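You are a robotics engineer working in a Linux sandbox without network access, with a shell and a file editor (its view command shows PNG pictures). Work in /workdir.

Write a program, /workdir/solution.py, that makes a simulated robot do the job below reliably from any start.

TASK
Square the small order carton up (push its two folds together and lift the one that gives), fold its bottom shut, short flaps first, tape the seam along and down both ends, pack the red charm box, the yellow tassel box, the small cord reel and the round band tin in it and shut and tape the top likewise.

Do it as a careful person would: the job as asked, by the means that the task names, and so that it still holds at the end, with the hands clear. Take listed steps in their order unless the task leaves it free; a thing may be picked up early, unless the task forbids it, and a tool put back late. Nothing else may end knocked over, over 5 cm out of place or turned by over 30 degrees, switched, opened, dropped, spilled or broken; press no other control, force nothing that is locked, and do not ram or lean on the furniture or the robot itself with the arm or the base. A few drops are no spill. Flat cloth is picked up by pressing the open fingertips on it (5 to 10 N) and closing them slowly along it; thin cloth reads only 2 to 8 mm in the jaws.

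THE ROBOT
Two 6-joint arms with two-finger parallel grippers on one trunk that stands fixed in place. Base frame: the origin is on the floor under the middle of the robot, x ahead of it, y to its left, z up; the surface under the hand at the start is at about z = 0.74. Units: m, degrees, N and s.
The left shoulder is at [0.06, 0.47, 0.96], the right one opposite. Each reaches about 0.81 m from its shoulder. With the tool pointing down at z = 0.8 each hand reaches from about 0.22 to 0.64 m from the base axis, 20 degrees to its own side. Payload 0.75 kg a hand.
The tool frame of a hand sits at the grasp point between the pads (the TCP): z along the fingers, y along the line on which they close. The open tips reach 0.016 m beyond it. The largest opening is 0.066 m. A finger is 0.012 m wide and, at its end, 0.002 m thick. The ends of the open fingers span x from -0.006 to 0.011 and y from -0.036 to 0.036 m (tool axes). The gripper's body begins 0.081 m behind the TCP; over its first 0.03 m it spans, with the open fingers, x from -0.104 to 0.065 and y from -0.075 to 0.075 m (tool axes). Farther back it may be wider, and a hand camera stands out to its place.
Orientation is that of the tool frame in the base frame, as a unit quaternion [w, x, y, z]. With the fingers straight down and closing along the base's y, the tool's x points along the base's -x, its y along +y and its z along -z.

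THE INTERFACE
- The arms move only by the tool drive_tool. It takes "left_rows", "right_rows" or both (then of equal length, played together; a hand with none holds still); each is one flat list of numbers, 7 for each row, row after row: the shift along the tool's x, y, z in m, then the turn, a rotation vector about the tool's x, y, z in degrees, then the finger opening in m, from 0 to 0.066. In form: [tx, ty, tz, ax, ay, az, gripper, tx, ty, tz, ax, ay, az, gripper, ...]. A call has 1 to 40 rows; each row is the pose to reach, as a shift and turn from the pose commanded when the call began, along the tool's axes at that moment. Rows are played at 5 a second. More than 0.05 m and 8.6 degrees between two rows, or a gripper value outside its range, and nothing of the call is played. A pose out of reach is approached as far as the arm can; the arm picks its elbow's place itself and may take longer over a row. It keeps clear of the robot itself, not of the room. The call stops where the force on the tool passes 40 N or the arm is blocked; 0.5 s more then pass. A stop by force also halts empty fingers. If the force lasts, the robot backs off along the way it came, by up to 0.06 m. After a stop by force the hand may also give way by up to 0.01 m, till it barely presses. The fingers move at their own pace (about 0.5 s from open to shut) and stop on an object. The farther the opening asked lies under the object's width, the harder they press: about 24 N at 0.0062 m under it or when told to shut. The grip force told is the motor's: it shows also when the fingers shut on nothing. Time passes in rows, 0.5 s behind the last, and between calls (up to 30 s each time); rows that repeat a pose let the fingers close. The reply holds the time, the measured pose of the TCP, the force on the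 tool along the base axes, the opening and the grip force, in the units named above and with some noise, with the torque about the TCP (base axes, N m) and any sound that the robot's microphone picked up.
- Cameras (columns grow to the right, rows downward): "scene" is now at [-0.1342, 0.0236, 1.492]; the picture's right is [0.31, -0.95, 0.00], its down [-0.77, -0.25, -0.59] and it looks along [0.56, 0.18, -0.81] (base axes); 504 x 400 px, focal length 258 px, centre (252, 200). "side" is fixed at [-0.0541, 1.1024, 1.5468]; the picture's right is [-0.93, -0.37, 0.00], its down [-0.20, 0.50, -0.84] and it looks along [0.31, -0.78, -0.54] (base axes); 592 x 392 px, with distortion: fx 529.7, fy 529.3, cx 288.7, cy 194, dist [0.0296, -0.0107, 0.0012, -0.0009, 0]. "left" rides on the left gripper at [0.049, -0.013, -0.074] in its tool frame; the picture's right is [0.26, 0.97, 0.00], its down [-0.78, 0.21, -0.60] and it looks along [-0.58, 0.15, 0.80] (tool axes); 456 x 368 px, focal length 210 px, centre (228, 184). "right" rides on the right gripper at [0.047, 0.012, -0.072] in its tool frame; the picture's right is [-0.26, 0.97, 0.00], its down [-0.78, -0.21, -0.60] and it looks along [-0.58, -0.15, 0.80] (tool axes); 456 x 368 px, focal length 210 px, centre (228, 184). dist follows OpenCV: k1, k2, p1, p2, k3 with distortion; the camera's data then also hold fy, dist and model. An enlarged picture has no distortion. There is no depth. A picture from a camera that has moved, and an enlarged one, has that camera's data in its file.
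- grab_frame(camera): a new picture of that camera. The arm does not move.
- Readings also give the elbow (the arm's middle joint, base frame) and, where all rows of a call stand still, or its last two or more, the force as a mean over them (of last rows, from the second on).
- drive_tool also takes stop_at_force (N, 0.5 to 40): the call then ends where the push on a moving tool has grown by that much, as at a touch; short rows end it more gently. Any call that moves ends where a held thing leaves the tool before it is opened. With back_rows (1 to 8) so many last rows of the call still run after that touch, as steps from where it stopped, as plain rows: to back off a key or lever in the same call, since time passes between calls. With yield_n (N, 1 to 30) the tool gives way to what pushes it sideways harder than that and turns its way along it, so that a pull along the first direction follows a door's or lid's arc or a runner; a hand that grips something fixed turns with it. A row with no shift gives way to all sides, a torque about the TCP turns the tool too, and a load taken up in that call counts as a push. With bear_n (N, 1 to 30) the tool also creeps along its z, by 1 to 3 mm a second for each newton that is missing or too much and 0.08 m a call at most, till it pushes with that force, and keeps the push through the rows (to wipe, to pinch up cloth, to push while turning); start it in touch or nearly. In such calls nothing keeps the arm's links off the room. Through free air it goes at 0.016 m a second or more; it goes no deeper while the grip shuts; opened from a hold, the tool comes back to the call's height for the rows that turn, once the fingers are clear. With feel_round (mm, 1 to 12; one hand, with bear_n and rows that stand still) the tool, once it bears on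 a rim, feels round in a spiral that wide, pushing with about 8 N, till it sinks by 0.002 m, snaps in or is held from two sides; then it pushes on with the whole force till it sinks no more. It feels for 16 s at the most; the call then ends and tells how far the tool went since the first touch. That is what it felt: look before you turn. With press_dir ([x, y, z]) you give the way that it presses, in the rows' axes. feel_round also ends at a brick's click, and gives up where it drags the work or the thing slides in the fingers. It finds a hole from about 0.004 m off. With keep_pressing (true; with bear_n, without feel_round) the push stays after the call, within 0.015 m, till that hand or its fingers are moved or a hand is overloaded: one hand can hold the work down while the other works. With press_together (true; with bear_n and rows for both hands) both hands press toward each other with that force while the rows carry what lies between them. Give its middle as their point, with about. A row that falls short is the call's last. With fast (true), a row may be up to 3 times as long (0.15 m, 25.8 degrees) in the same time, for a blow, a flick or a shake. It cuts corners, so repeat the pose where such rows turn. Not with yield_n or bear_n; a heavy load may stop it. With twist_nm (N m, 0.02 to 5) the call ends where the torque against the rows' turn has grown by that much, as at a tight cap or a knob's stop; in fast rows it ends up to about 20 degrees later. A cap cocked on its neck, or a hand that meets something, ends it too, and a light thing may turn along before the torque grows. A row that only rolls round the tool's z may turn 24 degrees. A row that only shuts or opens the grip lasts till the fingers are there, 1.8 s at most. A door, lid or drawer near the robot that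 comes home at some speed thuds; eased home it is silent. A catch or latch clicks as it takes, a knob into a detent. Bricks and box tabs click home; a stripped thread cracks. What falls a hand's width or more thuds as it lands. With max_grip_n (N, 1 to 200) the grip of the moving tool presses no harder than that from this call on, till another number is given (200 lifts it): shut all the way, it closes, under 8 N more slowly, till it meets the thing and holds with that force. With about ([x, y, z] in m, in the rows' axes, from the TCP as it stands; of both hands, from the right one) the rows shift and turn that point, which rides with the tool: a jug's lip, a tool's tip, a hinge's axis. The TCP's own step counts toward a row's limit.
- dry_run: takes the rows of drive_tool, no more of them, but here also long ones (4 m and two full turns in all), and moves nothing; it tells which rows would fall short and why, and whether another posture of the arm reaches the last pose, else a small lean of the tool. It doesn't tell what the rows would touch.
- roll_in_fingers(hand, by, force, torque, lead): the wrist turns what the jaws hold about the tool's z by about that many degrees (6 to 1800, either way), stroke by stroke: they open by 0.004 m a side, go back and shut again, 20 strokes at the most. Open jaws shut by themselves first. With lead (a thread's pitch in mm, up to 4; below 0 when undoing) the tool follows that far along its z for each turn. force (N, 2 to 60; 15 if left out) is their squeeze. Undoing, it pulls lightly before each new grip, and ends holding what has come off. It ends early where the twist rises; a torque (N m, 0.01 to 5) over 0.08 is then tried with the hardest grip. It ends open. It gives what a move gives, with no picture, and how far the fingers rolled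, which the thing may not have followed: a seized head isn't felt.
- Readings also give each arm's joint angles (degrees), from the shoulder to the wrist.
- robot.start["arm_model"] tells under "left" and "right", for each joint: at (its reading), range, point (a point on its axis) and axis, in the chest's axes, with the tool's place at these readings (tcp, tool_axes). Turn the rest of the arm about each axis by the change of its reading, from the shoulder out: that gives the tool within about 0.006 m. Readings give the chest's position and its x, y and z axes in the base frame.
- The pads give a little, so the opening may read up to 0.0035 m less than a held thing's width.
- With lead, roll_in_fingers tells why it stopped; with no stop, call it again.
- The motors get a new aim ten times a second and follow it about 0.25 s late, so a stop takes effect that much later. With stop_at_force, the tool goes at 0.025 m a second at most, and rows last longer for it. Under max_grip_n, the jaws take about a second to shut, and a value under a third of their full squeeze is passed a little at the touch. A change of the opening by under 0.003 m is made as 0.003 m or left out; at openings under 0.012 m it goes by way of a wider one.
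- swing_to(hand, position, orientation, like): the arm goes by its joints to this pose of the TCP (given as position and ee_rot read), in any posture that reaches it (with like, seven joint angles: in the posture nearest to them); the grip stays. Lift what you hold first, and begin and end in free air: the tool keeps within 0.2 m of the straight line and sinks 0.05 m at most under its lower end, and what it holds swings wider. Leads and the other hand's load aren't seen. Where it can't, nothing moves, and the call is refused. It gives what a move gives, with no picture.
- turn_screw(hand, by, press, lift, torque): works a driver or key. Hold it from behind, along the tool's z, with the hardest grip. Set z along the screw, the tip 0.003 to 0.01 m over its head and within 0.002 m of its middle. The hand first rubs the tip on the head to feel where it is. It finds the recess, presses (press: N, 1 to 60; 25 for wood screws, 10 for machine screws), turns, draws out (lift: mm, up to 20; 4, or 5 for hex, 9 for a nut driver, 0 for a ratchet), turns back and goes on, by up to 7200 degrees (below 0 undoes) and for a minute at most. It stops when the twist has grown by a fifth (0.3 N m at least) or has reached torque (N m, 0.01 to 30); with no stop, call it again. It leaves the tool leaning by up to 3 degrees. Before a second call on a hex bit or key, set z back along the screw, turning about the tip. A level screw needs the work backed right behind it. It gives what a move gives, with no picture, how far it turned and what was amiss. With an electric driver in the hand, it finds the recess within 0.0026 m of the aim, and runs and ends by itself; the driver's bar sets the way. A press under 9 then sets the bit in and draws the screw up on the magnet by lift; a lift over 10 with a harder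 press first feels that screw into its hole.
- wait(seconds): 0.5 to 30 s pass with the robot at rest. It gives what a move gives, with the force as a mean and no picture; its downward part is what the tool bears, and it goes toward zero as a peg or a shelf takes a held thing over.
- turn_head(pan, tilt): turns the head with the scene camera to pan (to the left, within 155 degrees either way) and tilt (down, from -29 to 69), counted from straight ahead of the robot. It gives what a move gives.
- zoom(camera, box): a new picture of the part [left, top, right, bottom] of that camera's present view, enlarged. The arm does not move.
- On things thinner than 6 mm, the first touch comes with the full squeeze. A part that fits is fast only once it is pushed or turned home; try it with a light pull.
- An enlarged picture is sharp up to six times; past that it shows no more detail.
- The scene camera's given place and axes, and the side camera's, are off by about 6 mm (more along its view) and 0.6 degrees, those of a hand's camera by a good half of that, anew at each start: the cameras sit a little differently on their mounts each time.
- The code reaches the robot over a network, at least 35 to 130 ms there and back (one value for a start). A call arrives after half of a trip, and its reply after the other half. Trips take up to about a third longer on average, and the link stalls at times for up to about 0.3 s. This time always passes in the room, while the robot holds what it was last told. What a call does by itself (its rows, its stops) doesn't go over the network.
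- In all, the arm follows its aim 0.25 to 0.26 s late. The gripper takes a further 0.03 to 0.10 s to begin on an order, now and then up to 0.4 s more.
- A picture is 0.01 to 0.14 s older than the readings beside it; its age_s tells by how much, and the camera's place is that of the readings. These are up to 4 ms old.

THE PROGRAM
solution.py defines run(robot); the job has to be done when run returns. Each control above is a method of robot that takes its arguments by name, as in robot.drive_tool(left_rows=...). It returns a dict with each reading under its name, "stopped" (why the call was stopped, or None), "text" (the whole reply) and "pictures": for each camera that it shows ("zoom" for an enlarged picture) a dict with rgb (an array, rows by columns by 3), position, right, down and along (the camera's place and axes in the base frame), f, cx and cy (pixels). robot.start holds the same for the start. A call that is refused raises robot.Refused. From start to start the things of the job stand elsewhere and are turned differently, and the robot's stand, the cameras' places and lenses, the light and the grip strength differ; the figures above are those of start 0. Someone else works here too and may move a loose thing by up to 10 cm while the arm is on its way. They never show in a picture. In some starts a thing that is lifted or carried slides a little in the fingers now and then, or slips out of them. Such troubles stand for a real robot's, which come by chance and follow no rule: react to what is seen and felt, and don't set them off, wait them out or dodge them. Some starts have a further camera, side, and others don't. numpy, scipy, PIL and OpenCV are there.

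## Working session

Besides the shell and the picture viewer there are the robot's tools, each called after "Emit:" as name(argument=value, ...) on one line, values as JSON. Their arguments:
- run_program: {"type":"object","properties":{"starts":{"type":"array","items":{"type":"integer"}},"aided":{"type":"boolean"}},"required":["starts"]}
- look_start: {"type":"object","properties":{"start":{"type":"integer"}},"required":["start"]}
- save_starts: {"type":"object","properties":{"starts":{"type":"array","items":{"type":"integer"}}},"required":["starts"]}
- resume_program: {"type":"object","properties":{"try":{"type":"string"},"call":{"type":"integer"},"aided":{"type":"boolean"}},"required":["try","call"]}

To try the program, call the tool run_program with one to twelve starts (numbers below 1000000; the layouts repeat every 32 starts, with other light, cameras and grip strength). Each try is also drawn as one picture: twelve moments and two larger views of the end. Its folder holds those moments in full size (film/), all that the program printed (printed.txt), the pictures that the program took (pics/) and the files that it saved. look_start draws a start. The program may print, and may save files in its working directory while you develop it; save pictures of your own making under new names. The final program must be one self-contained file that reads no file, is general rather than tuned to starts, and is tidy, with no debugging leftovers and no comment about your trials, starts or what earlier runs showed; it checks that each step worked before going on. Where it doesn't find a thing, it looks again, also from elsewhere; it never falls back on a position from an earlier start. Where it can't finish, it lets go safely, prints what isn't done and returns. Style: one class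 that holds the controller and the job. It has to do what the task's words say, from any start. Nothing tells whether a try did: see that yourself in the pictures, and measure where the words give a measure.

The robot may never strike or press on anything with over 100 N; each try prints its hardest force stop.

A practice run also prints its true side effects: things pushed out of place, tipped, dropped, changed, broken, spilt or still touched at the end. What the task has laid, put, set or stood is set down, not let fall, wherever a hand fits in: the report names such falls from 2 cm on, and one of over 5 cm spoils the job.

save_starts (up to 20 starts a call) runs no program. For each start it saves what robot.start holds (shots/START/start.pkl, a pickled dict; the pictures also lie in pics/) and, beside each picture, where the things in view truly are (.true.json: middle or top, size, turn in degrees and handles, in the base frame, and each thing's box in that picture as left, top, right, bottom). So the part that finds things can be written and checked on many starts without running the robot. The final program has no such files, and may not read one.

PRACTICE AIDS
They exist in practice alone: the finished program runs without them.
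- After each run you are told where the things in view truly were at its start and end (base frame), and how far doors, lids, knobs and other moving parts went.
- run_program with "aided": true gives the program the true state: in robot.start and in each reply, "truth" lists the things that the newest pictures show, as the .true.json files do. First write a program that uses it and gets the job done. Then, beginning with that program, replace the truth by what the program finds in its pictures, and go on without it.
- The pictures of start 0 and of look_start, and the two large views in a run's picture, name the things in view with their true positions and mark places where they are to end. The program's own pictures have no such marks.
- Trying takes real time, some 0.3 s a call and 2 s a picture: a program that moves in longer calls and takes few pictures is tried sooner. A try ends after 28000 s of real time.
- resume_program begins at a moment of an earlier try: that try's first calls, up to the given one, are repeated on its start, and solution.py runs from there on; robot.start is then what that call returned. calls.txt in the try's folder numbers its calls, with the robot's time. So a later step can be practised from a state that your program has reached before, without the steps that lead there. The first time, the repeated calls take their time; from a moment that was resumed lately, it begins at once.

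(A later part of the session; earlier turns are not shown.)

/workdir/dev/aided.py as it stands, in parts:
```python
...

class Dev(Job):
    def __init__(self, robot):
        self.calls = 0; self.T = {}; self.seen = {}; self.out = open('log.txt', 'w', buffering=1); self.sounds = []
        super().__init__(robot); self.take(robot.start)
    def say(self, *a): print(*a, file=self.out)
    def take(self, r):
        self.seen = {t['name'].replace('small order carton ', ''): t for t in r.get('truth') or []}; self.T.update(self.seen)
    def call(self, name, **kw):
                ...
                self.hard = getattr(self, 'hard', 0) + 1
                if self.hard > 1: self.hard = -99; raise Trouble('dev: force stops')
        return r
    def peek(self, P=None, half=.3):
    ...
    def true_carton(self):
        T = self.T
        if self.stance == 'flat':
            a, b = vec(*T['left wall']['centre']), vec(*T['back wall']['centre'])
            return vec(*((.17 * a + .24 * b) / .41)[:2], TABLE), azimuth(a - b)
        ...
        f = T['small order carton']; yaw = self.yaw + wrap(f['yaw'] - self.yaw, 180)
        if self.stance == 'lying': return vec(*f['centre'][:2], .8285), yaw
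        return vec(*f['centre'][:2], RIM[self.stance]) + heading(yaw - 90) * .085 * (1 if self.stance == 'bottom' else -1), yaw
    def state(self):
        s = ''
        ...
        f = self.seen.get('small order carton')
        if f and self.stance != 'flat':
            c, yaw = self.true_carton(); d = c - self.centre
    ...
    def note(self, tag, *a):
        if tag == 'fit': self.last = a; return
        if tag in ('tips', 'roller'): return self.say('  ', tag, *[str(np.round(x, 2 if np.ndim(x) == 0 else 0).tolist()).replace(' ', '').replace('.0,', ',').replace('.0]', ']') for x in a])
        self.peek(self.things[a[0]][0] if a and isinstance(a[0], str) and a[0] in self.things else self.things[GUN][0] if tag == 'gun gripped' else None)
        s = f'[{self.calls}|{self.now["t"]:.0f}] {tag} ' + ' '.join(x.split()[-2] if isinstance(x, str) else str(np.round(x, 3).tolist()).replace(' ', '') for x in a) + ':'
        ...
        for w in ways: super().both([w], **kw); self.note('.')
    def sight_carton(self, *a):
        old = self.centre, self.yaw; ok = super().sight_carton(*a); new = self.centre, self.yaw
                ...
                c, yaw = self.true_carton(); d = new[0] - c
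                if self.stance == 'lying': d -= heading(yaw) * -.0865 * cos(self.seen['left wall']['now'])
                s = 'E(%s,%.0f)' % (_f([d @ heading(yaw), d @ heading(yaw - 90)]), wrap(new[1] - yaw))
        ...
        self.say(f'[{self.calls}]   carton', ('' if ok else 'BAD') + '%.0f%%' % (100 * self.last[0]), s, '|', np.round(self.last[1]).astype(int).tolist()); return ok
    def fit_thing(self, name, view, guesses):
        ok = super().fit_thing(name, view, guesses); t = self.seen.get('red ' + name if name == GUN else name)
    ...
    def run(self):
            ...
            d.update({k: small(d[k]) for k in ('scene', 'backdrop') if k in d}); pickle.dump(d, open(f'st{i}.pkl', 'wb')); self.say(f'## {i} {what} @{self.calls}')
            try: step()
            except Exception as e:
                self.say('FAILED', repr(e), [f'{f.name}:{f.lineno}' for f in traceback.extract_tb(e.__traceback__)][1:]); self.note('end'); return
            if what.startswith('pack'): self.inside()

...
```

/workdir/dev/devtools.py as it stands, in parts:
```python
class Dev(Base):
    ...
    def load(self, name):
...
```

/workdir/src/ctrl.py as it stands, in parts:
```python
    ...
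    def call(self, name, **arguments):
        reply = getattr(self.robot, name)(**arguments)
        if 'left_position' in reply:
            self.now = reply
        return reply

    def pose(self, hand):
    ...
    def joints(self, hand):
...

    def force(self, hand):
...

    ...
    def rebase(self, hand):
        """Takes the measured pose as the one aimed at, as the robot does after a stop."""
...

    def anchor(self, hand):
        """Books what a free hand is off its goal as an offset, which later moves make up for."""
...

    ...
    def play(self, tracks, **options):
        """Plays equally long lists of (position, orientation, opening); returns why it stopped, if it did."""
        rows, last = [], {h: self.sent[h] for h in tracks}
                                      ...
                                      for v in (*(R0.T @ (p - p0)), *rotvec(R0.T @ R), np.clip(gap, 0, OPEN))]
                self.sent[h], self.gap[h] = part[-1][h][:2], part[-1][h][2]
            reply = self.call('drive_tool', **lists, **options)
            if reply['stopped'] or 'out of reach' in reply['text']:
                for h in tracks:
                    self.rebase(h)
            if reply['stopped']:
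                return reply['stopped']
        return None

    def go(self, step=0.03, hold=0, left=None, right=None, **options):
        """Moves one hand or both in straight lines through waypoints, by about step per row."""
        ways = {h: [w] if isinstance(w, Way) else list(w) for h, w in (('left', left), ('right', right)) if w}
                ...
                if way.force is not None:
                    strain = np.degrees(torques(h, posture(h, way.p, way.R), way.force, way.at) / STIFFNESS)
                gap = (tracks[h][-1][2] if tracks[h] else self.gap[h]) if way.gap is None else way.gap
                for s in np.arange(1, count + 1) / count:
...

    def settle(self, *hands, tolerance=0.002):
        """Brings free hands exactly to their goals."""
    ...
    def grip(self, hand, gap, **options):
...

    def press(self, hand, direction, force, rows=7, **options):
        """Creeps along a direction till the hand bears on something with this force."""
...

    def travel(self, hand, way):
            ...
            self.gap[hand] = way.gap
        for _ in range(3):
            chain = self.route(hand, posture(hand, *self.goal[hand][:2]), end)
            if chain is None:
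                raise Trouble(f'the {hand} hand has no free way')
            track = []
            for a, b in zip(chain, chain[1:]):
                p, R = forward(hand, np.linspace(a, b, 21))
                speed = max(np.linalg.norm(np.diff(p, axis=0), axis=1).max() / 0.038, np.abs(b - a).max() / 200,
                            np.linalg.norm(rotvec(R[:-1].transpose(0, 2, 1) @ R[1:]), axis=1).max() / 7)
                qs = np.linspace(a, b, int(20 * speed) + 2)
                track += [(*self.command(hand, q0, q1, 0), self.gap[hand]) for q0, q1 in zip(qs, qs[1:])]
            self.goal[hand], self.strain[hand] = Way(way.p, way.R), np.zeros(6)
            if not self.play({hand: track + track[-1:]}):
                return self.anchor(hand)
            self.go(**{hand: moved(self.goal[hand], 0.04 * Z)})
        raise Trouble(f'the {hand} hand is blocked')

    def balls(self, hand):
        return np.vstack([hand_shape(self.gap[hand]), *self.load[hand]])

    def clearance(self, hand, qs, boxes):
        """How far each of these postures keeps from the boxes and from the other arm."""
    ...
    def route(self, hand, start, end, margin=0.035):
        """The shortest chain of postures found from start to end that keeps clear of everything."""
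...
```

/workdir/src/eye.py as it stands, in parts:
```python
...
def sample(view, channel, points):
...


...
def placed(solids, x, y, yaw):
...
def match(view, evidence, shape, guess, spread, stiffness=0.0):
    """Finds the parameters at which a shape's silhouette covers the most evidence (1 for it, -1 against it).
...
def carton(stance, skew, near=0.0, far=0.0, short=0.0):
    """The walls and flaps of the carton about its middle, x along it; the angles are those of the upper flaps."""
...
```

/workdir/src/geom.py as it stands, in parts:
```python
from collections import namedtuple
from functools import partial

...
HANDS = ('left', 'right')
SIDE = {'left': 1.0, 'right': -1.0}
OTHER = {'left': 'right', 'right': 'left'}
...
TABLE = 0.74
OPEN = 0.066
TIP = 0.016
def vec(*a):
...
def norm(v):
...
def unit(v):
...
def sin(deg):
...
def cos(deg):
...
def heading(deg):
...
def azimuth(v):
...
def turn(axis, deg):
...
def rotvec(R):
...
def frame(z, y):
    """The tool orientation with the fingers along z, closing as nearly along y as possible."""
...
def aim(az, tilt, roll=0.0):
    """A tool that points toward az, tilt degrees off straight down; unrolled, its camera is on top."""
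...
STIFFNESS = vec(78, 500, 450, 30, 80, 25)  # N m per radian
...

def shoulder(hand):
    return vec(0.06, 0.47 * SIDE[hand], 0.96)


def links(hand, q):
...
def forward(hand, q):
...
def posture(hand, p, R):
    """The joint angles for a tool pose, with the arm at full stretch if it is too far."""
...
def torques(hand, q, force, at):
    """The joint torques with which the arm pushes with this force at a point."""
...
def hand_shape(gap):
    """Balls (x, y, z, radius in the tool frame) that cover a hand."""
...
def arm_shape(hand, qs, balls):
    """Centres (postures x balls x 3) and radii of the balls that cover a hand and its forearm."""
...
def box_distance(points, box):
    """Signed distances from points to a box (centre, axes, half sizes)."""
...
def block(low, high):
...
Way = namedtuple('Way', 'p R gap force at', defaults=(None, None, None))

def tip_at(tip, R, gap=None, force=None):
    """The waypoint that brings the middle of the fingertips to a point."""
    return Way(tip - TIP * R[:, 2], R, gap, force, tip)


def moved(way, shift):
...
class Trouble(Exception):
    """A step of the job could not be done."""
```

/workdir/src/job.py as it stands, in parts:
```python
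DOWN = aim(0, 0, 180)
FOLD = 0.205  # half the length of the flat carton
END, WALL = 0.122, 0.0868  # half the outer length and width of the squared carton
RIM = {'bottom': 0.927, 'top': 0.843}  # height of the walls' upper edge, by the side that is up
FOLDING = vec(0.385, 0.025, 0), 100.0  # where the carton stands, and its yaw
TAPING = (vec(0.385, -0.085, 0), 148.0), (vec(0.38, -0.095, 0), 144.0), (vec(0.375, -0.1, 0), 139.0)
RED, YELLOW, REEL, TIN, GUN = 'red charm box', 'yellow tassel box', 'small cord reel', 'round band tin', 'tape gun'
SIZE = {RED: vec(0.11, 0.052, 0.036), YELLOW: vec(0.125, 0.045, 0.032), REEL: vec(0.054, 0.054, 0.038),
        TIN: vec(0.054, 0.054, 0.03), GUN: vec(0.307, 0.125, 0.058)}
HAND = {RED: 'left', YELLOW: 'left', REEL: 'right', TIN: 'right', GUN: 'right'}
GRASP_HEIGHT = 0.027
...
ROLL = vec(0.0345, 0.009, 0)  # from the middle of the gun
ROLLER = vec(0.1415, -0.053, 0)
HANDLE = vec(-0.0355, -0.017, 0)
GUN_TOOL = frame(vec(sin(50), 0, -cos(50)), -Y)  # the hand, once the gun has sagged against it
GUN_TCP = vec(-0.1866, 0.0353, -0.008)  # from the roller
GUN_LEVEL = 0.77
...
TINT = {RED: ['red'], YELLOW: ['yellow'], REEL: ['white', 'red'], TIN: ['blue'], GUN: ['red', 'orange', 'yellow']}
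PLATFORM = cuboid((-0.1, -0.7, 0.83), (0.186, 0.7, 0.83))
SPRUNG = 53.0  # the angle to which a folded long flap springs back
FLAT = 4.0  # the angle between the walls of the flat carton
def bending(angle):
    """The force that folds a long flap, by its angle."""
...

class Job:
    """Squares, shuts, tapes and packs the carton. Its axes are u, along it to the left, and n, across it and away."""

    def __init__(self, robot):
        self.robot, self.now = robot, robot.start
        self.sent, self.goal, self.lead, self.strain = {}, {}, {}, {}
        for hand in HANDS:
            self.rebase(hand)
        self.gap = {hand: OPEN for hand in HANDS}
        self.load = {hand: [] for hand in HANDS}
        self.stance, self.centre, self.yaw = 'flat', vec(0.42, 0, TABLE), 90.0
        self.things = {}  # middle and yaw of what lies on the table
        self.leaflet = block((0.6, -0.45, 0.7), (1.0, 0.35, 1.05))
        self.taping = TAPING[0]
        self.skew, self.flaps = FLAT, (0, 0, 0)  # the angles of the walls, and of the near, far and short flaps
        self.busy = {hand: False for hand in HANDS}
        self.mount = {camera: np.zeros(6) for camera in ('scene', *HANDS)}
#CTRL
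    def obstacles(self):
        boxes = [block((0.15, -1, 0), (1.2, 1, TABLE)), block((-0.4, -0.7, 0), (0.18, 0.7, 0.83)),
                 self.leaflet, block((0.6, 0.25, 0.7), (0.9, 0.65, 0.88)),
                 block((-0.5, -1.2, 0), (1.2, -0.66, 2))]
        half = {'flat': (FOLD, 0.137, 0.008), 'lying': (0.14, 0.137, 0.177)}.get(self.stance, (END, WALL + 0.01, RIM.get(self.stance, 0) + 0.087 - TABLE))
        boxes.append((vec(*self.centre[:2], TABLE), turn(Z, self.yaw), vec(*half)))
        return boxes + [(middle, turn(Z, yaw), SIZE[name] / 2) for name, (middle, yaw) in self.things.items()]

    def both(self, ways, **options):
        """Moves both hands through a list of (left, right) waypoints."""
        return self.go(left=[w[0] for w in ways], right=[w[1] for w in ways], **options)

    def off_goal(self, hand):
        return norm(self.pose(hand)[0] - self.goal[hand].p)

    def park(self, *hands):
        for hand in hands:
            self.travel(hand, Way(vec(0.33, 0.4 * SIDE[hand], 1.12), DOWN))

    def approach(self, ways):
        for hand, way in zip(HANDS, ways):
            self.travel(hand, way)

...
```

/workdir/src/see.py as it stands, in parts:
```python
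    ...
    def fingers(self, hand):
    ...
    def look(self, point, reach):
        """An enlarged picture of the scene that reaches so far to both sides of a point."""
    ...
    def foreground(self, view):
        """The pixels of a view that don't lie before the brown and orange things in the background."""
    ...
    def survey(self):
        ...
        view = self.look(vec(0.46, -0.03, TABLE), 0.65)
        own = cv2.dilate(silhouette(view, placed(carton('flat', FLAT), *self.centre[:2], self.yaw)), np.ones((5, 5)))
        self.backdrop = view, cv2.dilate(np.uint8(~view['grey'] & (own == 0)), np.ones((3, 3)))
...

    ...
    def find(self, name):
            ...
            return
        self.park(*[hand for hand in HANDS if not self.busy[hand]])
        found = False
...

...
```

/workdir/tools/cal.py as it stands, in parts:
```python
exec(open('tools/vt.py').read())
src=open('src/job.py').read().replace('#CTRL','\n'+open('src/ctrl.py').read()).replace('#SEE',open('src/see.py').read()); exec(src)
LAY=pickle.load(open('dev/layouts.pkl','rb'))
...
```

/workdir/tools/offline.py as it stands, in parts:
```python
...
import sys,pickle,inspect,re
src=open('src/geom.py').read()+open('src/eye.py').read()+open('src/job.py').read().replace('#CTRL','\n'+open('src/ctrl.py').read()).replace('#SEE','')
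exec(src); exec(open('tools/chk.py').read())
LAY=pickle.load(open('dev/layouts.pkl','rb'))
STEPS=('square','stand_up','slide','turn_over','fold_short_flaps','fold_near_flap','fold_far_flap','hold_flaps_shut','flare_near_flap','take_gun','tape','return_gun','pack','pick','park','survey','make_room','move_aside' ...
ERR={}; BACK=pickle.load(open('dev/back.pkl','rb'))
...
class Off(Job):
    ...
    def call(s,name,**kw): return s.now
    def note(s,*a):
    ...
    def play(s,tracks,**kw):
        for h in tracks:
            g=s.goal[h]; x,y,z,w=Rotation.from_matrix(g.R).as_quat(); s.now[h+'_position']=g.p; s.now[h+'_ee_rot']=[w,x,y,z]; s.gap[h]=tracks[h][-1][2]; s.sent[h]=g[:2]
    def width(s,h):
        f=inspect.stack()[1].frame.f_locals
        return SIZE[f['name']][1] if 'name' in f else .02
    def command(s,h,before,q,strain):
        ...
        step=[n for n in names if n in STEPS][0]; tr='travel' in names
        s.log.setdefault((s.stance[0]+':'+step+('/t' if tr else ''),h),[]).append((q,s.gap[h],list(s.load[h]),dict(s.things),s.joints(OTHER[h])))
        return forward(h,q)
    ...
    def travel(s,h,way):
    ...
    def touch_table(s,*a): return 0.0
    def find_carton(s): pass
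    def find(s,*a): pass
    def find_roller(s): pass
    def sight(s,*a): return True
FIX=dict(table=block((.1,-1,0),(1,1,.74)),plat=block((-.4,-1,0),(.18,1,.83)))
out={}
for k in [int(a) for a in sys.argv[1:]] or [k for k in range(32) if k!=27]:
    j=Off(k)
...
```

```bash
cd /workdir && cp -r src src_old1 && python3 - <<'P'
def sub(s,a,b,n=1):
    assert s.count(a)>=1,a
    return s.replace(a,b) if n==0 else s.replace(a,b,n)
# ---------------- controller
s=open('src/ctrl.py').read()
s=sub(s,'''        """Plays equally long lists of (position, orientation, opening); returns why it stopped, if it did."""''','''        """Plays equally long lists of (position, orientation, opening); returns whether it got to their end."""''')
s=sub(s,'''            if reply['stopped']:
                return reply['stopped']
        return None
''','''            if reply['stopped']:
                if 'held thing' in reply['stopped'] and not any(self.held[h] for h in tracks):
                    return False
                raise Trouble(reply['stopped'].split(';')[0])
        return True
''')
s=sub(s,'''                    strain = np.degrees(torques(h, posture(h, way.p, way.R), way.force, way.at) / STIFFNESS)
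''','''                    q = posture(h, way.p, way.R)
                    strain = np.degrees(torques(h, q, way.force, way.at) / STIFFNESS)
                    strain *= MOST_STRAIN / max(MOST_STRAIN, norm(forward(h, q + strain)[0] - way.p))
''')
a=s.index("        for _ in range(3):\n            chain"); b=s.index("    def balls(")
s=s[:a]+'''        chain = self.route(hand, posture(hand, *self.goal[hand][:2]), end)
        if chain is None:
            raise Trouble(f'the {hand} hand has no free way')
        track = []
        for a, b in zip(chain, chain[1:]):
            p, R = forward(hand, np.linspace(a, b, 21))
            speed = max(np.linalg.norm(np.diff(p, axis=0), axis=1).max() / 0.038, np.abs(b - a).max() / 200,
                        np.linalg.norm(rotvec(R[:-1].transpose(0, 2, 1) @ R[1:]), axis=1).max() / 7)
            qs = np.linspace(a, b, int(20 * speed) + 2)
            track += [(*self.command(hand, q0, q1, 0), self.gap[hand]) for q0, q1 in zip(qs, qs[1:])]
        self.goal[hand], self.strain[hand] = Way(way.p, way.R), np.zeros(6)
        self.play({hand: track + track[-1:]})
        self.anchor(hand)

'''+s[b:]
s=sub(s,"np.vstack([hand_shape(self.gap[hand]), *self.load[hand]])","np.vstack([hand_shape(self.gap[hand]), *(LOAD[self.held[hand].name] if self.held[hand] else [])])")
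s=sub(s,'''        reply = getattr(self.robot, name)(**arguments)
''','''        try:
            reply = getattr(self.robot, name)(**arguments)
        except self.robot.Refused as refusal:
            raise Trouble(f'the robot refused {name}: {refusal}') from None
''')
s=sub(s,'''                self.sent[h], self.gap[h] = part[-1][h][:2], part[-1][h][2]
            reply = self.call('drive_tool', **lists, **options)
''','''            reply = self.call('drive_tool', **lists, **options)
            for h in tracks:
                self.sent[h], self.gap[h] = part[-1][h][:2], part[-1][h][2]
''')
open('src/ctrl.py','w').write(s)
s=open('src/geom.py').read()
s=sub(s,"\n\n\ndef shoulder","\nMOST_STRAIN = 0.05  # how far a command may lie beyond the hand before the arm counts as blocked\n\n\ndef shoulder")
s=sub(s,"\n\n\ndef tip_at","\n# A thing in a hand: where the hand took it, and its middle and yaw there.\nHeld = namedtuple('Held', 'name way place')\n\n\ndef tip_at")
open('src/geom.py','w').write(s)
# ---------------- seeing
s=open('src/see.py').read()
a=s.index("    def sight_carton("); b=s.index("    def fit_thing(")
s=s[:a]+'''    def sight_carton(self, guesses=None):
        """Fits the carton to a new picture, from each guess (yaw, skew); returns whether it looks as expected."""
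        view, (near, far, short) = self.look(self.centre, 0.33), self.flaps
        evidence = (view['kraft'] & self.foreground(view)) - 1.0 * ((view['grey'] | view['blue']) & view['clear'])
        flex = 3.0 if self.stance in RIM else 0.3
        fits = [match(view, evidence, lambda x, y, yaw, *angles: placed(carton(self.stance, *angles, short), x, y, yaw),
                      (*self.centre[:2], yaw, skew, near, far), (0.02, 0.02, 5, 0.3 if skew < 8 else 2 if short else 7, flex, flex), 40)
                for yaw, skew in guesses or [(self.yaw, 90 if short else self.skew)]]
        (x, y, yaw, *angles), doubt = min(fits, key=lambda fit: fit[1])
        self.note('fit', doubt, angles)
        if doubt < 0.08:
            self.centre, self.yaw, self.skew = vec(x, y, self.centre[2]), yaw, angles[0]
        return doubt < 0.08

    def find_carton(self):
        """Finds the carton, if need be with the hands out of the way."""
        if not self.sight_carton():
            self.park(*self.free_hands())
            skews = (90,) if self.stance in RIM else (FLAT, 22, 85)
            if not self.sight_carton([(self.yaw + turned, skew) for turned in (0, -30, 30) for skew in skews]):
                raise Trouble('the carton does not stand as it should')

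'''+s[b:]
s=sub(s,"self.park(*[hand for hand in HANDS if not self.busy[hand]])","self.park(*self.free_hands())")
s=sub(s,"carton('flat', FLAT)","carton('lying', FLAT)",0)
open('src/see.py','w').write(s)
P
python3 - <<'P'
s=open('/workdir/src/job.py').read()
head=s[:s.index("class Job:")]
head=head.replace("PLATFORM =","""LOAD = {name: [(x * (SIZE[name][0] - 0.05) / 2, 0, 0.005, 0.032) for x in (-1, 0, 1)] for name in (RED, YELLOW, REEL, TIN)}
LOAD[GUN] = [(*GUN_TOOL.T @ (vec(x, y, 0) - GUN_TCP), radius) for x, y, radius in ((0, 0, 0.035), (-0.05, 0.02, 0.04), (-0.107, 0.062, 0.06), (-0.28, 0.036, 0.025))]
PACKING = {YELLOW: (0.03, 0.036, 0, 22), RED: (0.03, -0.028, 0, -8), TIN: (0.064, -0.028, 0.036, 0), REEL: (-0.001, -0.028, 0.036, 0)}  # u, n, height, lean
PLATFORM =""").replace("HANDLE = vec(-0.0355, -0.017, 0)","HANDLE = vec(-0.039, -0.017, 0)").replace("GUN_TCP = vec(-0.1866,","GUN_TCP = vec(-0.19,")
body='''class Job:
    """Squares, shuts, tapes and packs the carton. Its axes are u, along it to the left, and n, across it and away."""

    def __init__(self, robot):
        self.robot, self.now = robot, robot.start
        self.sent, self.goal, self.lead, self.strain = {}, {}, {}, {}
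        for hand in HANDS:
            self.rebase(hand)
        self.gap = {hand: OPEN for hand in HANDS}
        self.held = {hand: None for hand in HANDS}
        self.pressing = False  # whether the left hand keeps the flaps shut
        self.mount = {camera: np.zeros(6) for camera in ('scene', *HANDS)}
        self.stance, self.centre, self.yaw = 'lying', vec(0.42, 0, TABLE), 90.0
        self.skew, self.flaps = FLAT, (0, 0, 0)  # the angles of the walls, and of the near, far and short flaps
        self.things = {}  # middle and yaw of what lies on the table
        self.leaflet = block((0.6, -0.45, 0.7), (1.0, 0.35, 1.05))
        self.taping, self.gun_tcp = TAPING[0], GUN_TCP
#CTRL
    def obstacles(self):
        boxes = [block((0.15, -1, 0), (1.2, 1, TABLE)), block((-0.4, -0.7, 0), (0.18, 0.7, 0.83)), self.leaflet,
                 block((0.6, 0.25, 0.7), (0.9, 0.65, 0.88)), block((-0.5, -1.2, 0), (1.2, -0.66, 2))]
        half = np.abs(carton(self.stance, self.skew, self.flaps[0] if self.flaps[0] < 0 else -6) - TABLE * Z).max((0, 1))
        boxes.append((vec(*self.centre[:2], TABLE), turn(Z, self.yaw), half))
        return boxes + [(middle, turn(Z, yaw), SIZE[name] / 2) for name, (middle, yaw) in self.things.items()]

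    def both(self, ways, **options):
        """Moves both hands through a list of (left, right) waypoints."""
        return self.go(left=[w[0] for w in ways], right=[w[1] for w in ways], **options)

    def off_goal(self, hand):
        return self.pose(hand)[0] - self.goal[hand].p

    def free_hands(self):
        return [hand for hand in HANDS if not self.held[hand] and not (hand == 'left' and self.pressing)]

    def park(self, *hands):
        for hand in hands:
            home = Way(vec(0.33, 0.4 * SIDE[hand], 1.12), DOWN)
            if norm(self.goal[hand].p - home.p) > 0.01:
                self.travel(hand, home)

    def at(self, along, across, up=0.0):
        return self.centre + heading(self.yaw) * along + heading(self.yaw - 90) * across + Z * up

    def approach(self, ways):
        """Brings both hands to the waypoints that a function gives for the carton, following it if it has been moved."""
        for _ in range(3):
            for hand, way in zip(HANDS, ways()):
                self.travel(hand, way)
            before = self.centre, self.yaw, self.skew
            if not self.sight_carton() or norm(self.centre - before[0]) < 0.015 and abs(self.yaw - before[1]) < 5:
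                self.centre, self.yaw, self.skew = before
                return
        raise Trouble('the carton does not stay where it is')

    def retreat(self):
        """Lets go of everything: puts back what the hands hold, and draws them back along their fingers."""
        self.pressing = False
        for hand in HANDS:
            self.rebase(hand)
            p, R = self.pose(hand)
            if self.held[hand] and self.width(hand) < 0.01:
                self.things[self.held[hand].name], self.held[hand] = self.held[hand].place, None
            if self.clearance(hand, self.joints(hand), self.obstacles())[0] < 0.02:
                back = 0.1 * Z if self.held[hand] else 0.03 * Z - 0.06 * R[:, 2]
                self.go(step=0.015, **{hand: Way(p + back, R)})
        self.park(*self.free_hands())
        for hand in HANDS:
            if self.held[hand]:
                self.put_back(hand)
                self.park(hand)

    def attempt(self, step, tries=3):
        """Does a step; where it fails, the hands let go and it begins anew."""
        for left in reversed(range(tries)):
            try:
                return step()
            except Trouble as trouble:
                self.note('trouble', str(trouble))
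                if not left:
                    raise
                self.retreat()
                if self.things:
                    self.find_carton()
#SEE
    # ---------------------------------------------------------------- squaring

    def pusher(self, tip, tilt, force=None):
        """The left fingertips, side by side against the left fold."""
        return tip_at(tip, turn(Z, self.yaw - 90) @ turn(X, -tilt) @ frame(-Z, X), 0.04, force)

    def lifter(self, tip, swivel, tilt, force=None):
        """The lower right fingertip against the right fold; unswivelled, the upper one reaches over the carton."""
        R = turn(Z, self.yaw - 90 + swivel) @ turn(X, tilt) @ DOWN
        return Way(tip - TIP * R[:, 2] + R[:, 1] * OPEN / 2 + heading(self.yaw) * 0.008 * sin(swivel), R, OPEN, force, tip)

    def lifter_tip(self):
        return self.tip('right') - self.pose('right')[1][:, 1] * OPEN / 2

    def touch_table(self, hand, tip):
        """Lowers a hand till it bears on the table; returns the height that its fingertip then reads."""
        for _ in range(2):
            self.press(hand, -Z, 4, rows=11)
            self.note('touch', tip()[2])
            if tip()[2] < TABLE + 0.012:
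                return tip()[2] - TABLE
        raise Trouble(f'the {hand} hand did not get down to the table')

    def flatten(self):
        """Presses a half open carton flat again."""
        def on_top(up, force=0.0):
            return tip_at(self.at(-0.04, 0, up), aim(self.yaw, 20, 180), OPEN, -force * Z)

        self.travel('right', on_top(0.05 + 0.173 * sin(self.skew)))
        self.go(step=0.012, right=on_top(0.014, 6))
        self.call('wait', seconds=12)
        self.go(right=on_top(0.12))
        self.skew = FLAT
        self.find_carton()

    def square(self):
        """Pushes the folds together, lifts the right one and bends the walls past square, so that they spring back to it."""
        def beside(up):
            return self.pusher(self.at(FOLD + 0.022, 0, up), 16), self.lifter(self.at(-FOLD - 0.018, 0, up), -85, 22)

        if self.skew > 70:
            return
        if self.skew > 8:
            self.flatten()
        self.approach(partial(beside, 0.08))
        self.both([beside(0.05), beside(0.02)])
        self.settle(*HANDS)
        ground = self.touch_table('left', partial(self.tip, 'left')), self.touch_table('right', self.lifter_tip)
        u = heading(self.yaw)
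        self.both([(self.pusher(self.at(FOLD + 0.008, 0, ground[0]), 16, -14 * u - 5 * Z),
                    self.lifter(self.at(-FOLD - 0.002, 0, ground[1]), -85, 22, 14 * u - 3 * Z))], step=0.006, hold=2)
        left, right = (self.tip('left') - self.centre) @ u, (self.lifter_tip() - self.centre) @ u + 0.008
        self.note('folds', left, right, ground)
        if abs(left - right - 2 * FOLD - 0.008) > 0.022:
            raise Trouble('the fingertips missed the folds')
        slide = np.clip(self.at(left - 0.125, 0)[1] - 0.01, 0, 0.18)

        def opened(angle):
            shift = np.interp(angle, [22, 65], [0, -slide])
            tilt = np.interp(angle, [48, 85], [16, 46])
            across, down = unit(vec(0.24 + 0.17 * cos(angle), 0.17 * sin(angle)))
            push = min(20, 3.4 / (sin(angle) * across - cos(angle) * down))
            rise = 0.006 * (sin(tilt) - sin(16)) + np.interp(angle, [15, 25], [0, 0.002])
            fold = self.at(right + shift + 0.17 * (1 - cos(angle)), 0, ground[1] + 0.17 * sin(angle) + np.interp(angle, [40, 85], [0.002, -0.018]))
            return (self.pusher(self.at(left + shift, 0, ground[0] + rise), tilt, -push * across * u + Z * np.interp(angle, [15, 25], [-2, 0])),
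                    self.lifter(fold, np.interp(angle, [25, 70], [-85, 0]), np.interp(angle, [60, 85], [22, 30]), push * (across * u - down * Z)))

        for angles in ((6, 12, 17, 22), (30, 40, 50), (60, 70, 78, 85)):
            self.both([opened(a) for a in angles], step=0.012, hold=1)
            self.note('opened', angles[-1])
            if abs((self.off_goal('left') - self.off_goal('right')) @ u) > 0.03:
                raise Trouble('a fingertip slipped off its fold')
        self.press('right', -Z, 8, keep_pressing=True)
        self.go(step=0.02, left=[moved(self.goal['left'], shift) for shift in (0.02 * u + 0.015 * Z, 0.13 * u + 0.2 * Z)])
        self.rebase('right')
        corner = self.lifter_tip() + 0.005 * u
        height = corner[2] - TABLE - 0.002

        def leaning(angle, up):
            return self.lifter(corner - u * height * cos(angle) + Z * (height * (sin(angle) - 1) + up), 0, np.interp(angle, [114, 140], [30, 35]))

        self.centre, self.skew = self.at(left - slide - 0.12, 0), 86
        self.go(step=0.01, hold=1, right=[leaning(a, -0.004) for a in (96, 102, 108, 114, 122, 130, 139)])
        self.note('leaning')
        self.call('wait', seconds=10)
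        self.go(step=0.015, right=[leaning(a, 0.01) for a in range(130, 60, -10)] + [moved(leaning(70, 0.05), -0.05 * u)])
        self.find_carton()
        if self.skew < 70:
            raise Trouble('the carton sank back')

    # ---------------------------------------------------------------- carrying the carton

    @staticmethod
    def clamp(middle, yaw, roll, left_tilt, right_tilt, force=0.0, out=0.0, twist=0.0):
        """Fingertips against both ends: the open left ones steer the carton, and the shut right ones are its pivot."""
        u = heading(yaw)
        reach = u * (END + 0.003 + out)
        return (tip_at(middle + reach, turn(Z, twist) @ turn(u, roll) @ aim(yaw + 180, left_tilt, 180), 0.06, -force * u),
                tip_at(middle - reach, aim(yaw, right_tilt, -90 if right_tilt > 45 else 180), 0.0, force * u))

    def carry(self, force, path, stance, flaps, place):
        """Clamps the carton by its ends and takes it along a path of the clamp, after which it has a new stance, flaps and place."""
        def check_clamp():
            self.note('clamped')
            if abs(norm(self.tip('left') - self.tip('right')) - 2 * END - 0.008) > 0.025:
                raise Trouble('the hands do not hold the carton by its ends')

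        self.approach(lambda: self.clamp(path()[0][0] + 0.03 * Z, *path()[0][1:], out=0.035))
        poses = path()
        first, last, twist = poses[0], poses[-1], 0
        self.both([self.clamp(*first, out=0.02)])
        self.settle(*HANDS)
        self.both([self.clamp(*first, force=force)], step=0.005, hold=2)
        for pair in zip(poses, poses[1:]):
            check_clamp()
            self.both([self.clamp(*[a + (b - a) * s for a, b in zip(*pair)], force=force) for s in np.arange(1, 7) / 6], step=0.02)
        self.stance, self.flaps, self.centre, self.yaw, self.skew = stance, flaps, vec(*place[:2], RIM[stance]), last[1], 90
        check_clamp()
        down = last[0] - 0.004 * Z, *last[1:]
        for _ in range(4):
            self.both([self.clamp(*down, force=6, twist=twist)], step=0.005, hold=2)
            if stance == 'top' or flaps[2] or not self.sight_carton() or abs(self.skew - 90) < 1.5:
                break
            twist = np.clip(twist + self.skew - 90, -18, 18)  # the left wall turns with the left hand, which trues the corners
        self.both([self.clamp(*pose, out=out, twist=twist) for pose, out in ((last, 0.01), (last, 0.03), ((last[0] + 0.03 * Z, *last[1:]), 0.04))], step=0.012)
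        self.find_carton()

    def stand_up(self):
        """Rolls the lying carton a quarter turn onto its top flaps, or trues it where it stands on them."""
        def path():
            if self.stance == 'bottom':
                return [(self.at(0, 0.02, -0.05), self.yaw, 180, 108, 80), (place + 0.877 * Z + heading(yaw - 90) * 0.02, yaw, 180, 108, 80)]
            start, end = self.at(0, 0, 0.1235), place + 0.877 * Z + heading(yaw - 90) * 0.035
            return [(start, self.yaw, 90, 90, 78), (start + 0.13 * Z, self.yaw, 90, 90, 82), (end + 0.09 * Z, yaw, 180, 90, 82), (end, yaw, 180, 108, 80)]

        place, yaw = FOLDING
        self.carry(10, path, 'bottom', self.flaps, place)

    def slide(self, place, yaw):
        """Slides the standing carton along the table and turns it, till it stands at a place."""
        def pose(centre, yaw):
            return vec(*centre[:2], RIM[self.stance] - 0.02) - heading(yaw - 90) * 0.02, yaw, 0, 6, 6

        for _ in range(3):
            if norm((self.centre - place)[:2]) < 0.014 and abs(self.yaw - yaw) < 4.5:
                return
            self.carry(8, lambda: [pose(self.centre, self.yaw), pose(place, self.yaw), pose(place, yaw)], self.stance, self.flaps, place)

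    def turn_over(self):
        """Turns the carton from its top flaps onto its taped bottom."""
        def path():
            start, high = self.at(0, 0, -0.073), place + 0.96 * Z
            return [(start, self.yaw, 180, 115, 72), (start + 0.07 * Z, self.yaw, 180, 100, 80), (high, yaw, 180, 90, 80),
                    (high, yaw, 90, 90, 80), (high, yaw - 5, 0, 90, 80), (place + 0.816 * Z, yaw - 5, 0, 79, 63)]

        place, yaw = FOLDING
        if self.stance == 'bottom':
            self.slide(self.taping[0], yaw)
            self.carry(10, path, 'top', (0, 0, 0), place)

    # ---------------------------------------------------------------- flaps

    def fold_short_flaps(self):
        """Each hand braces an end wall with one finger and bends its flap in with the other, far enough for it to stay flat."""
        def astride(hand, tilt, gap, out, up):
            R = aim(self.yaw + 90 + 90 * SIDE[hand], tilt, 90 * SIDE[hand])
            return tip_at(self.at(SIDE[hand] * (END + out), 0, up) + R[:, 1] * np.sign(R[2, 1]) * gap / 2, R, gap)

        def pair(*pose):
            return [astride(hand, *pose) for hand in HANDS]

        if self.stance == 'bottom' and abs(self.skew - 90) > 3.5:
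            self.stand_up()
        self.approach(partial(pair, 50, OPEN, 0.06, 0))
        bent = pair(35, OPEN, 0.004, -0.04)
        self.both([pair(50, OPEN, 0.04, -0.005), pair(50, OPEN, 0.004, -0.015), bent], step=0.012, hold=1)
        self.note('shorts in')
        jammed = max(self.off_goal(hand)[2] for hand in HANDS) > 0.014
        if not jammed:
            free = HANDS if self.stance == 'bottom' else ('right',)  # the packed things lie under the left top flap
            for gap in (0.045, 0.02):
                for _ in range(2):
                    if self.go(step=0.008, hold=4, **{hand: astride(hand, 28, gap, 0.003, -0.05) for hand in free}):
                        break
            self.note('shorts bent')
            self.call('wait', seconds=12)
            self.flaps = *self.flaps[:2], 92
        self.both([bent, pair(50, OPEN, 0.01, 0), pair(50, OPEN, 0.04, 0.03)], step=0.015)
        if jammed:
            raise Trouble('the short flaps jam')
        self.find_carton()

    def on_flap(self, side, along, angle, R, force=0.0, radius=0.071, out=0.003):
        """Shut fingertips on the outer face of the far (side 1) or near (-1) long flap, folded in by this angle.

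        While the flap stands upright they also drag it down, which keeps the carton from tipping."""
        outward = side * heading(self.yaw - 90)
        edge, face = Z * cos(angle) - outward * sin(angle), outward * cos(angle) + Z * sin(angle)
        drag = np.interp(angle, [0, 15, 30, 55], [0, 0.45, 0.45, 0]) if force > 0 and radius > 0 else 0
        return tip_at(self.at(along, side * WALL, 0.002) + edge * radius + face * out, R, 0.0, -force * (face + drag * Z))

    def flap_is_down(self, pusher):
        """Whether the hand that pushes a long flap has come as near to the one that braces the carton as it should."""
        off = self.off_goal(pusher)
        return abs((off - self.off_goal(OTHER[pusher])) @ heading(self.yaw - 90)) < 0.035 and abs(off[2]) < 0.015

    def fold_near_flap(self):
        """The left fingers, astride the far flap, brace the carton and keep the left short flap down."""
        def hold(up, out, force=0.0):
            return tip_at(self.at(0.075, WALL + out - 0.025, up), aim(self.yaw + 180, 55, 180), 0.05, -force * heading(self.yaw - 90) - 0.5 * force * Z)

        def push(angle, force=0.0, out=0.003):
            return self.on_flap(-1, 0.07, angle, aim(self.yaw - 85, np.interp(angle, [0, 90], [tilt, 38]), 90), force, out=out)

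        start, tilt = (0, 70) if self.stance == 'bottom' else (-50, 55)
        self.approach(lambda: (moved(hold(0.07, 0.02), 0.08 * heading(self.yaw)), push(start, out=0.035)))
        self.go(step=0.012, left=[hold(0.07, 0.02), hold(0, 0.015), hold(-0.006, 0.002)])
        self.note('held')
        self.both([(hold(-0.006, 0.002, bending(a) * cos(a)), push(a, bending(a))) for a in range(start, 90, 10)]
                  + [(hold(-0.006, 0.002), push(90, 9))], step=0.012, hold=2)
        self.note('near down')
        down = self.flap_is_down('right')
        if down:
            self.call('wait', seconds=12)
            self.flaps = SPRUNG, 0, 92
        self.go(step=0.015, right=[push(a, out=0.008) for a in (75, 60, 45)] + [push(30, out=0.04)] if down else push(start, out=0.035))
        self.go(step=0.015, left=[hold(0, 0.015), hold(0.06, 0.02), moved(hold(0.08, 0.02), 0.08 * heading(self.yaw))])
        if not down:
            raise Trouble('the near flap did not fold')
        self.find_carton()

    def fold_far_flap(self):
        def push(angle, force=0.0, out=0.003):
            return self.on_flap(1, 0.03, angle, aim(self.yaw + 102, np.interp(angle, [0, 90], [72, 38]), 90), force, out=out)

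        def brace(force=0.0, out=0.003):
            return self.on_flap(-1, 0.03, 0, aim(self.yaw - 90, 24, 90), force, -0.012, out)

        self.slide(*self.taping)
        self.approach(lambda: (push(0, out=0.03), brace(out=0.03)))
        self.both([(push(a, bending(a)), brace(bending(a) * cos(a))) for a in range(0, 90, 10)] + [(push(90, 9), brace())], step=0.012, hold=2)
        self.note('far down')
        if not self.flap_is_down('left'):
            self.both([(push(0, out=0.03), brace(out=0.03))], step=0.015)
            raise Trouble('the far flap did not fold')
        self.call('wait', seconds=12)
        self.flaps = SPRUNG, SPRUNG, 92
        self.both([(push(a, out=0.008), brace(out=0.01)) for a in (75, 60, 45)] + [(push(30, out=0.05), brace(out=0.04))], step=0.015)
        self.find_carton()

    def hold_flaps_shut(self):
        """The open left fingers come down on both sprung long flaps and press them flat."""
        def tent(angle, force=0.0, up=0.0):
            gap = min(OPEN, 2 * (WALL - 0.064 * sin(angle)))
            return tip_at(self.at(0.05, 0, 0.004 + 0.064 * cos(angle) + up), aim(self.yaw + 180, 32, 180), gap, -force * Z)

        self.travel('left', tent(50, up=0.07))
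        self.go(left=tent(50, up=0.035))
        self.settle('left')
        self.go(step=0.008, hold=1, left=[tent(*pose) for pose in ((50, 0), (60, 3), (75, 6), (90, 10), (90, 14))])
        self.note('tent')
        if abs(self.off_goal('left')[2]) > 0.012:
            raise Trouble('the long flaps do not lie flat')
        self.pressing = True

    def flare_near_flap(self):
        """Bends the near top flap outward, to make room for a hand in the carton."""
        def brace(up, out, force=0.0):
            return tip_at(self.at(0.02, WALL - 0.004 - out + OPEN / 2, up), aim(self.yaw + 180, 17, 180), OPEN, force * heading(self.yaw - 90))

        def pull(angle, force=0.0, radius=0.066, out=0.008):
            return self.on_flap(-1, 0.01, -angle, aim(self.yaw, 10, 180), -force, radius, -out)

        self.approach(lambda: (brace(0.12, 0.022), pull(0, radius=0.125, out=0.03)))
        self.both([(brace(0.025, 0.022), pull(0, out=0.03)), (brace(0.025, 0), pull(0, out=0.014))], step=0.015)
        self.both([(brace(0.025, 0, 6), pull(a, 6, 0.066 + a * 5e-5, 0.006)) for a in range(10, 90, 10)], step=0.012, hold=2)
        self.note('flared')
        self.call('wait', seconds=12)
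        self.go(step=0.015, right=[pull(a, out=0.012) for a in (65, 50, 35)] + [pull(15, radius=0.13)])
        self.go(left=[brace(0.025, 0.02), brace(0.13, 0.02)])
        self.flaps = -44, 0, 0
        self.find_carton()

    # ---------------------------------------------------------------- taking things and putting them down

    def grasp(self, name, middle=None, like=None):
        """The waypoint at which a thing is taken: across a box or the gun's handle, or leaning toward a round thing."""
        middle, yaw = self.things[name][0] if middle is None else middle, self.things[name][1]
        hand, p, outward = HAND[name], vec(*middle[:2], TABLE + GRASP_HEIGHT), azimuth(middle - shoulder(HAND[name]))
        if name == GUN:
            tip = vec(*middle[:2], TABLE + 0.012) + turn(Z, yaw) @ HANDLE
            options = [tip_at(tip, turn(Z, yaw + twist) @ turn(X, 0.6 * twist) @ aim(0, pitch), 0.044)
                       for pitch in (24, 19) for twist in (0, 3, -3, 6, -6, 9, -9)]
        elif hand == 'right':
            options = [Way(p, aim(outward + twist, 32, 180), OPEN) for twist in (0, 15, -15, 30, -30, 45, -45, 60, -60)]
        else:
            options = [Way(p, turn(heading(outward - 90), lean) @ frame(-Z, heading(yaw + side)), OPEN) for lean in (0, 6, 12, 18) for side in (90, -90)]
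            options.sort(key=lambda way: way.R[2, 0] > 0.03)
        boxes = [box for box in self.obstacles()[1:] if box[0] is not self.things[name][0]]

        def worth(way):
            qs = np.array([posture(hand, way.p + z * Z, way.R) for z in (0, 0.17 if name == GUN else 0.08)])
            centres, radii = arm_shape(hand, qs, hand_shape(way.gap))
            return min(2, *map(slack, qs)) + 400 * min(0.008, *((box_distance(centres, box) - radii).min() for box in boxes))

        return max(options, key=worth if like is None else lambda way: np.trace(way.R.T @ like.R))

    def hover(self, name, height):
        """Brings a hand to just above a thing, led by its own camera; returns the waypoint for taking it."""
        hand, seen = HAND[name], False
        for _ in range(5):
            if not seen:
                self.find(name)
            way = self.grasp(name)
            self.travel(hand, moved(way, (height + 0.04) * Z))
            for _ in range(2):
                seen, before, way = self.sight(name, hand), way, self.grasp(name, like=way)
                if not seen or norm(way.p - before.p) > 0.025 or norm(rotvec(way.R.T @ before.R)) > 15:
                    break
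                self.go(**{hand: moved(way, height * Z)})
                self.settle(hand, tolerance=0.0015)
            else:
                return way
        raise Trouble(f'the {name} is not where it was seen')

    def check_hold(self, hand):
        name = self.held[hand].name
        if abs(self.width(hand) - (0.022 if name == GUN else SIZE[name][1])) > 0.006:
            raise Trouble(f'the {name} is not in the hand')

    def pick(self, name, lift):
        hand, way = HAND[name], self.hover(name, 0.06 if name == GUN else 0.045)
        self.go(step=0.012, hold=1, **{hand: way})
        self.note('at', name)
        if self.off_goal(hand)[2] > 0.01:
            raise Trouble(f'a finger landed on the {name}')
        self.grip(hand, 0.0, max_grip_n=200 if name == GUN else 12)
        self.call('wait', seconds=1)
        self.note('gripped', name)
        self.held[hand] = Held(name, Way(way.p, way.R), self.things.pop(name))
        self.check_hold(hand)
        self.go(step=0.02, hold=3, **{hand: Way(way.p + lift * Z, way.R)})
        self.check_hold(hand)

    def put_down(self, hand, way, place, lift):
        """Lowers the held thing onto the table, lets go of it and lifts the hand."""
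        name = self.held[hand].name
        self.go(step=0.012, hold=2, **{hand: moved(way, (0.002 if name == GUN else -0.002) * Z)})
        self.things[name], self.held[hand] = place, None
        self.grip(hand, 0.05 if name == GUN else OPEN)
        self.go(step=0.02, **{hand: moved(way, lift * Z)})

    def put_back(self, hand):
        name, way, place = self.held[hand]
        self.travel(hand, moved(way, (0.17 if name == GUN else 0.08) * Z))
        self.put_down(hand, way, place, 0.1)

    def free_room(self, name, middle):
        """How far a thing at this place would keep from the room that the work needs, and from the other things."""
        length, width, _ = SIZE[name]
        points = middle + np.outer(np.linspace(-1, 1, 3) * (length - width) / 2, heading(self.things[name][1]))
        radius = width / 2 * (1 if length == width else 1.3)
        needed = [(vec(*place[:2], TABLE), turn(Z, yaw), vec(END + 0.03, WALL + 0.03, 1))
                  for place, yaw in (FOLDING, self.taping, (self.taping[0], 100), (self.taping[0], 125))]
        needed += [(self.at(side * FOLD, 0), turn(Z, self.yaw), vec(0.04, reach, 1)) for side, reach in ((1, 0.045), (-1, 0.03))]
        others = [(m, turn(Z, yaw), SIZE[other] / 2) for other, (m, yaw) in self.things.items() if other != name]
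        others.append((self.centre, turn(Z, self.yaw), vec(FOLD - 0.015, 0.125, 1)))
        return [min(box_distance(points, box).min() for box in boxes) - radius for boxes in (needed, others)]

    def make_room(self):
        """Chooses where to tape, and moves aside what lies at the folds or where the carton is to stand."""
        def room(place, yaw):
            gun, gun_yaw = self.things[GUN]
            roll = box_distance(gun + turn(Z, gun_yaw) @ ROLL, (place + TABLE * Z, turn(Z, yaw), vec(END, WALL, 1))) - 0.055
            return min(0.025, roll, box_distance(place + 0.9 * Z - 0.27 * heading(yaw), self.leaflet))

        self.taping = max(TAPING, key=lambda choice: room(*choice))
        farthest = min(self.leaflet[0][0] - self.leaflet[2][0] - 0.06, 0.59)
        for name in PACKING:
            middle, yaw = self.things[name]
            if self.free_room(name, middle)[0] >= 0:
                continue
            places = [vec(x, y, middle[2]) for x in np.arange(max(0.27, self.centre[0] - 0.15), farthest, 0.01)
                      for y in np.arange(0.1, 0.5, 0.01) * np.sign(middle[1] - self.centre[1])]
            place = max(places, key=lambda p: min(0, *(self.free_room(name, p) - vec(0.012, 0.03))) - 0.02 * norm(p - middle))
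            hand, there = HAND[name], self.grasp(name, place)
            self.note('aside', name, middle, place)
            self.pick(name, 0.05)
            there = Way(there.p, there.R if hand == 'right' else self.held[hand].way.R)
            self.go(step=0.02, **{hand: moved(there, 0.05 * Z)})
            self.put_down(hand, there, (place, yaw), 0.08)
            self.park(hand)
            self.find(name)

    def pack(self, name):
        """The boxes go side by side at the left end, and the round things on top of the red one."""
        hand, (along, across, base, lean) = HAND[name], PACKING[name]
        self.park(OTHER[hand])
        self.pick(name, 0.08)
        self.find_carton()
        taken = self.held[hand].way.R
        R = turn(heading(self.yaw), -lean) @ aim(self.yaw + 180 * (hand == 'left'), -np.degrees(np.arctan2(taken[2, 0], -taken[2, 2])), 180)
        way = Way(self.at(along, across, -0.0955 + base + GRASP_HEIGHT + SIZE[name][1] / 2 * sin(abs(lean))), R)
        above = moved(way, 0.19 * Z - 0.015 * heading(self.yaw - 90))
        self.travel(hand, above)
        self.go(step=0.02, **{hand: moved(way, 0.04 * Z)})
        self.check_hold(hand)
        self.settle(hand)
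        self.go(step=0.008, hold=1, **{hand: moved(way, -0.002 * Z)})
        self.note('placed', name)
        self.held[hand] = None
        self.grip(hand, min(OPEN, SIZE[name][1] + 0.012))
        self.go(step=0.015, **{hand: [moved(way, 0.04 * Z), above]})

    # ---------------------------------------------------------------- taping

    def roller_at(self, along, up, lean, force=(0, 0)):
        """The gun with its roller in the plane of the seam, leaning toward u and pushing with a force along u and up."""
        u = heading(self.yaw)
        nose, side = -Z * cos(lean) - u * sin(lean), np.cross(Z, u)
        G = np.column_stack([nose, np.cross(side, nose), side])
        roller = self.at(along, 0, up)
        return Way(roller + G @ self.gun_tcp, G @ GUN_TOOL, 0.0, force[0] * u + force[1] * Z, roller)

    def roll(self, *poses):
        """Takes the roller through poses; returns whether tape was heard coming off the roll."""
        self.go(step=0.01, hold=1, right=[self.roller_at(*pose) for pose in poses])
        self.note('roll', poses[-1][:2])
        return 'heard: rip' in self.now['text']

    def lay_tape(self):
        """Lays the tape up the far end, along the seam and down the near end, then draws the gun away to part it."""
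        self.gun_tcp = GUN_TCP
        self.travel('right', self.roller_at(-0.15, 0.04, 5))
        self.settle('right')
        self.find_roller()
        self.go(right=[self.roller_at(-0.152, 0, 0), self.roller_at(-0.15, -0.06, -5)])
        self.settle('right')
        self.roll((-0.134, -0.06, -5, (7, 0)), (-0.134, 0, -3, (7, 0)), (-0.134, 0.02, 0, (3, 0)), (-0.13, 0.04, 3), (-0.106, 0.036, 3))
        self.settle('right')
        self.roll((-0.106, 0.008, 0))
        self.roll((-0.106, 0.014, 0, (0, -8)), (-0.025, 0.014, 0, (2, -8)))
        edge = tip_at(self.at(0, 0.075, 0.003), aim(-88, 38, 180), 0.0, -12 * Z)
        self.go(left=moved(self.goal['left'], 0.05 * Z + 0.02 * heading(self.yaw)))
        self.travel('left', moved(edge, 0.035 * Z))
        self.go(step=0.01, hold=1, left=edge)
        self.roll(*[(along, 0.014, lean, (2, -8)) for along, lean in ((0, 5), (0.05, 12), (0.112, 20))])
        self.roll((0.135, 0.02, 30), (0.148, 0.012, 54), (0.145, -0.008, 56))
        self.roll((0.134, -0.012, 56, (-7, 0)), (0.134, -0.06, 56, (-7, 0)))
        self.roll((0.15, -0.04, 54), (0.155, 0.025, 48), (0.13, 0.1, 24))
        self.go(left=moved(edge, 0.06 * Z))

    def taped(self):
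        """Whether the tape is to be seen all along the seam and down the near end."""
        view = self.look(self.centre, 0.2)
        view['tape'] = view['orange'] | view['yellow']
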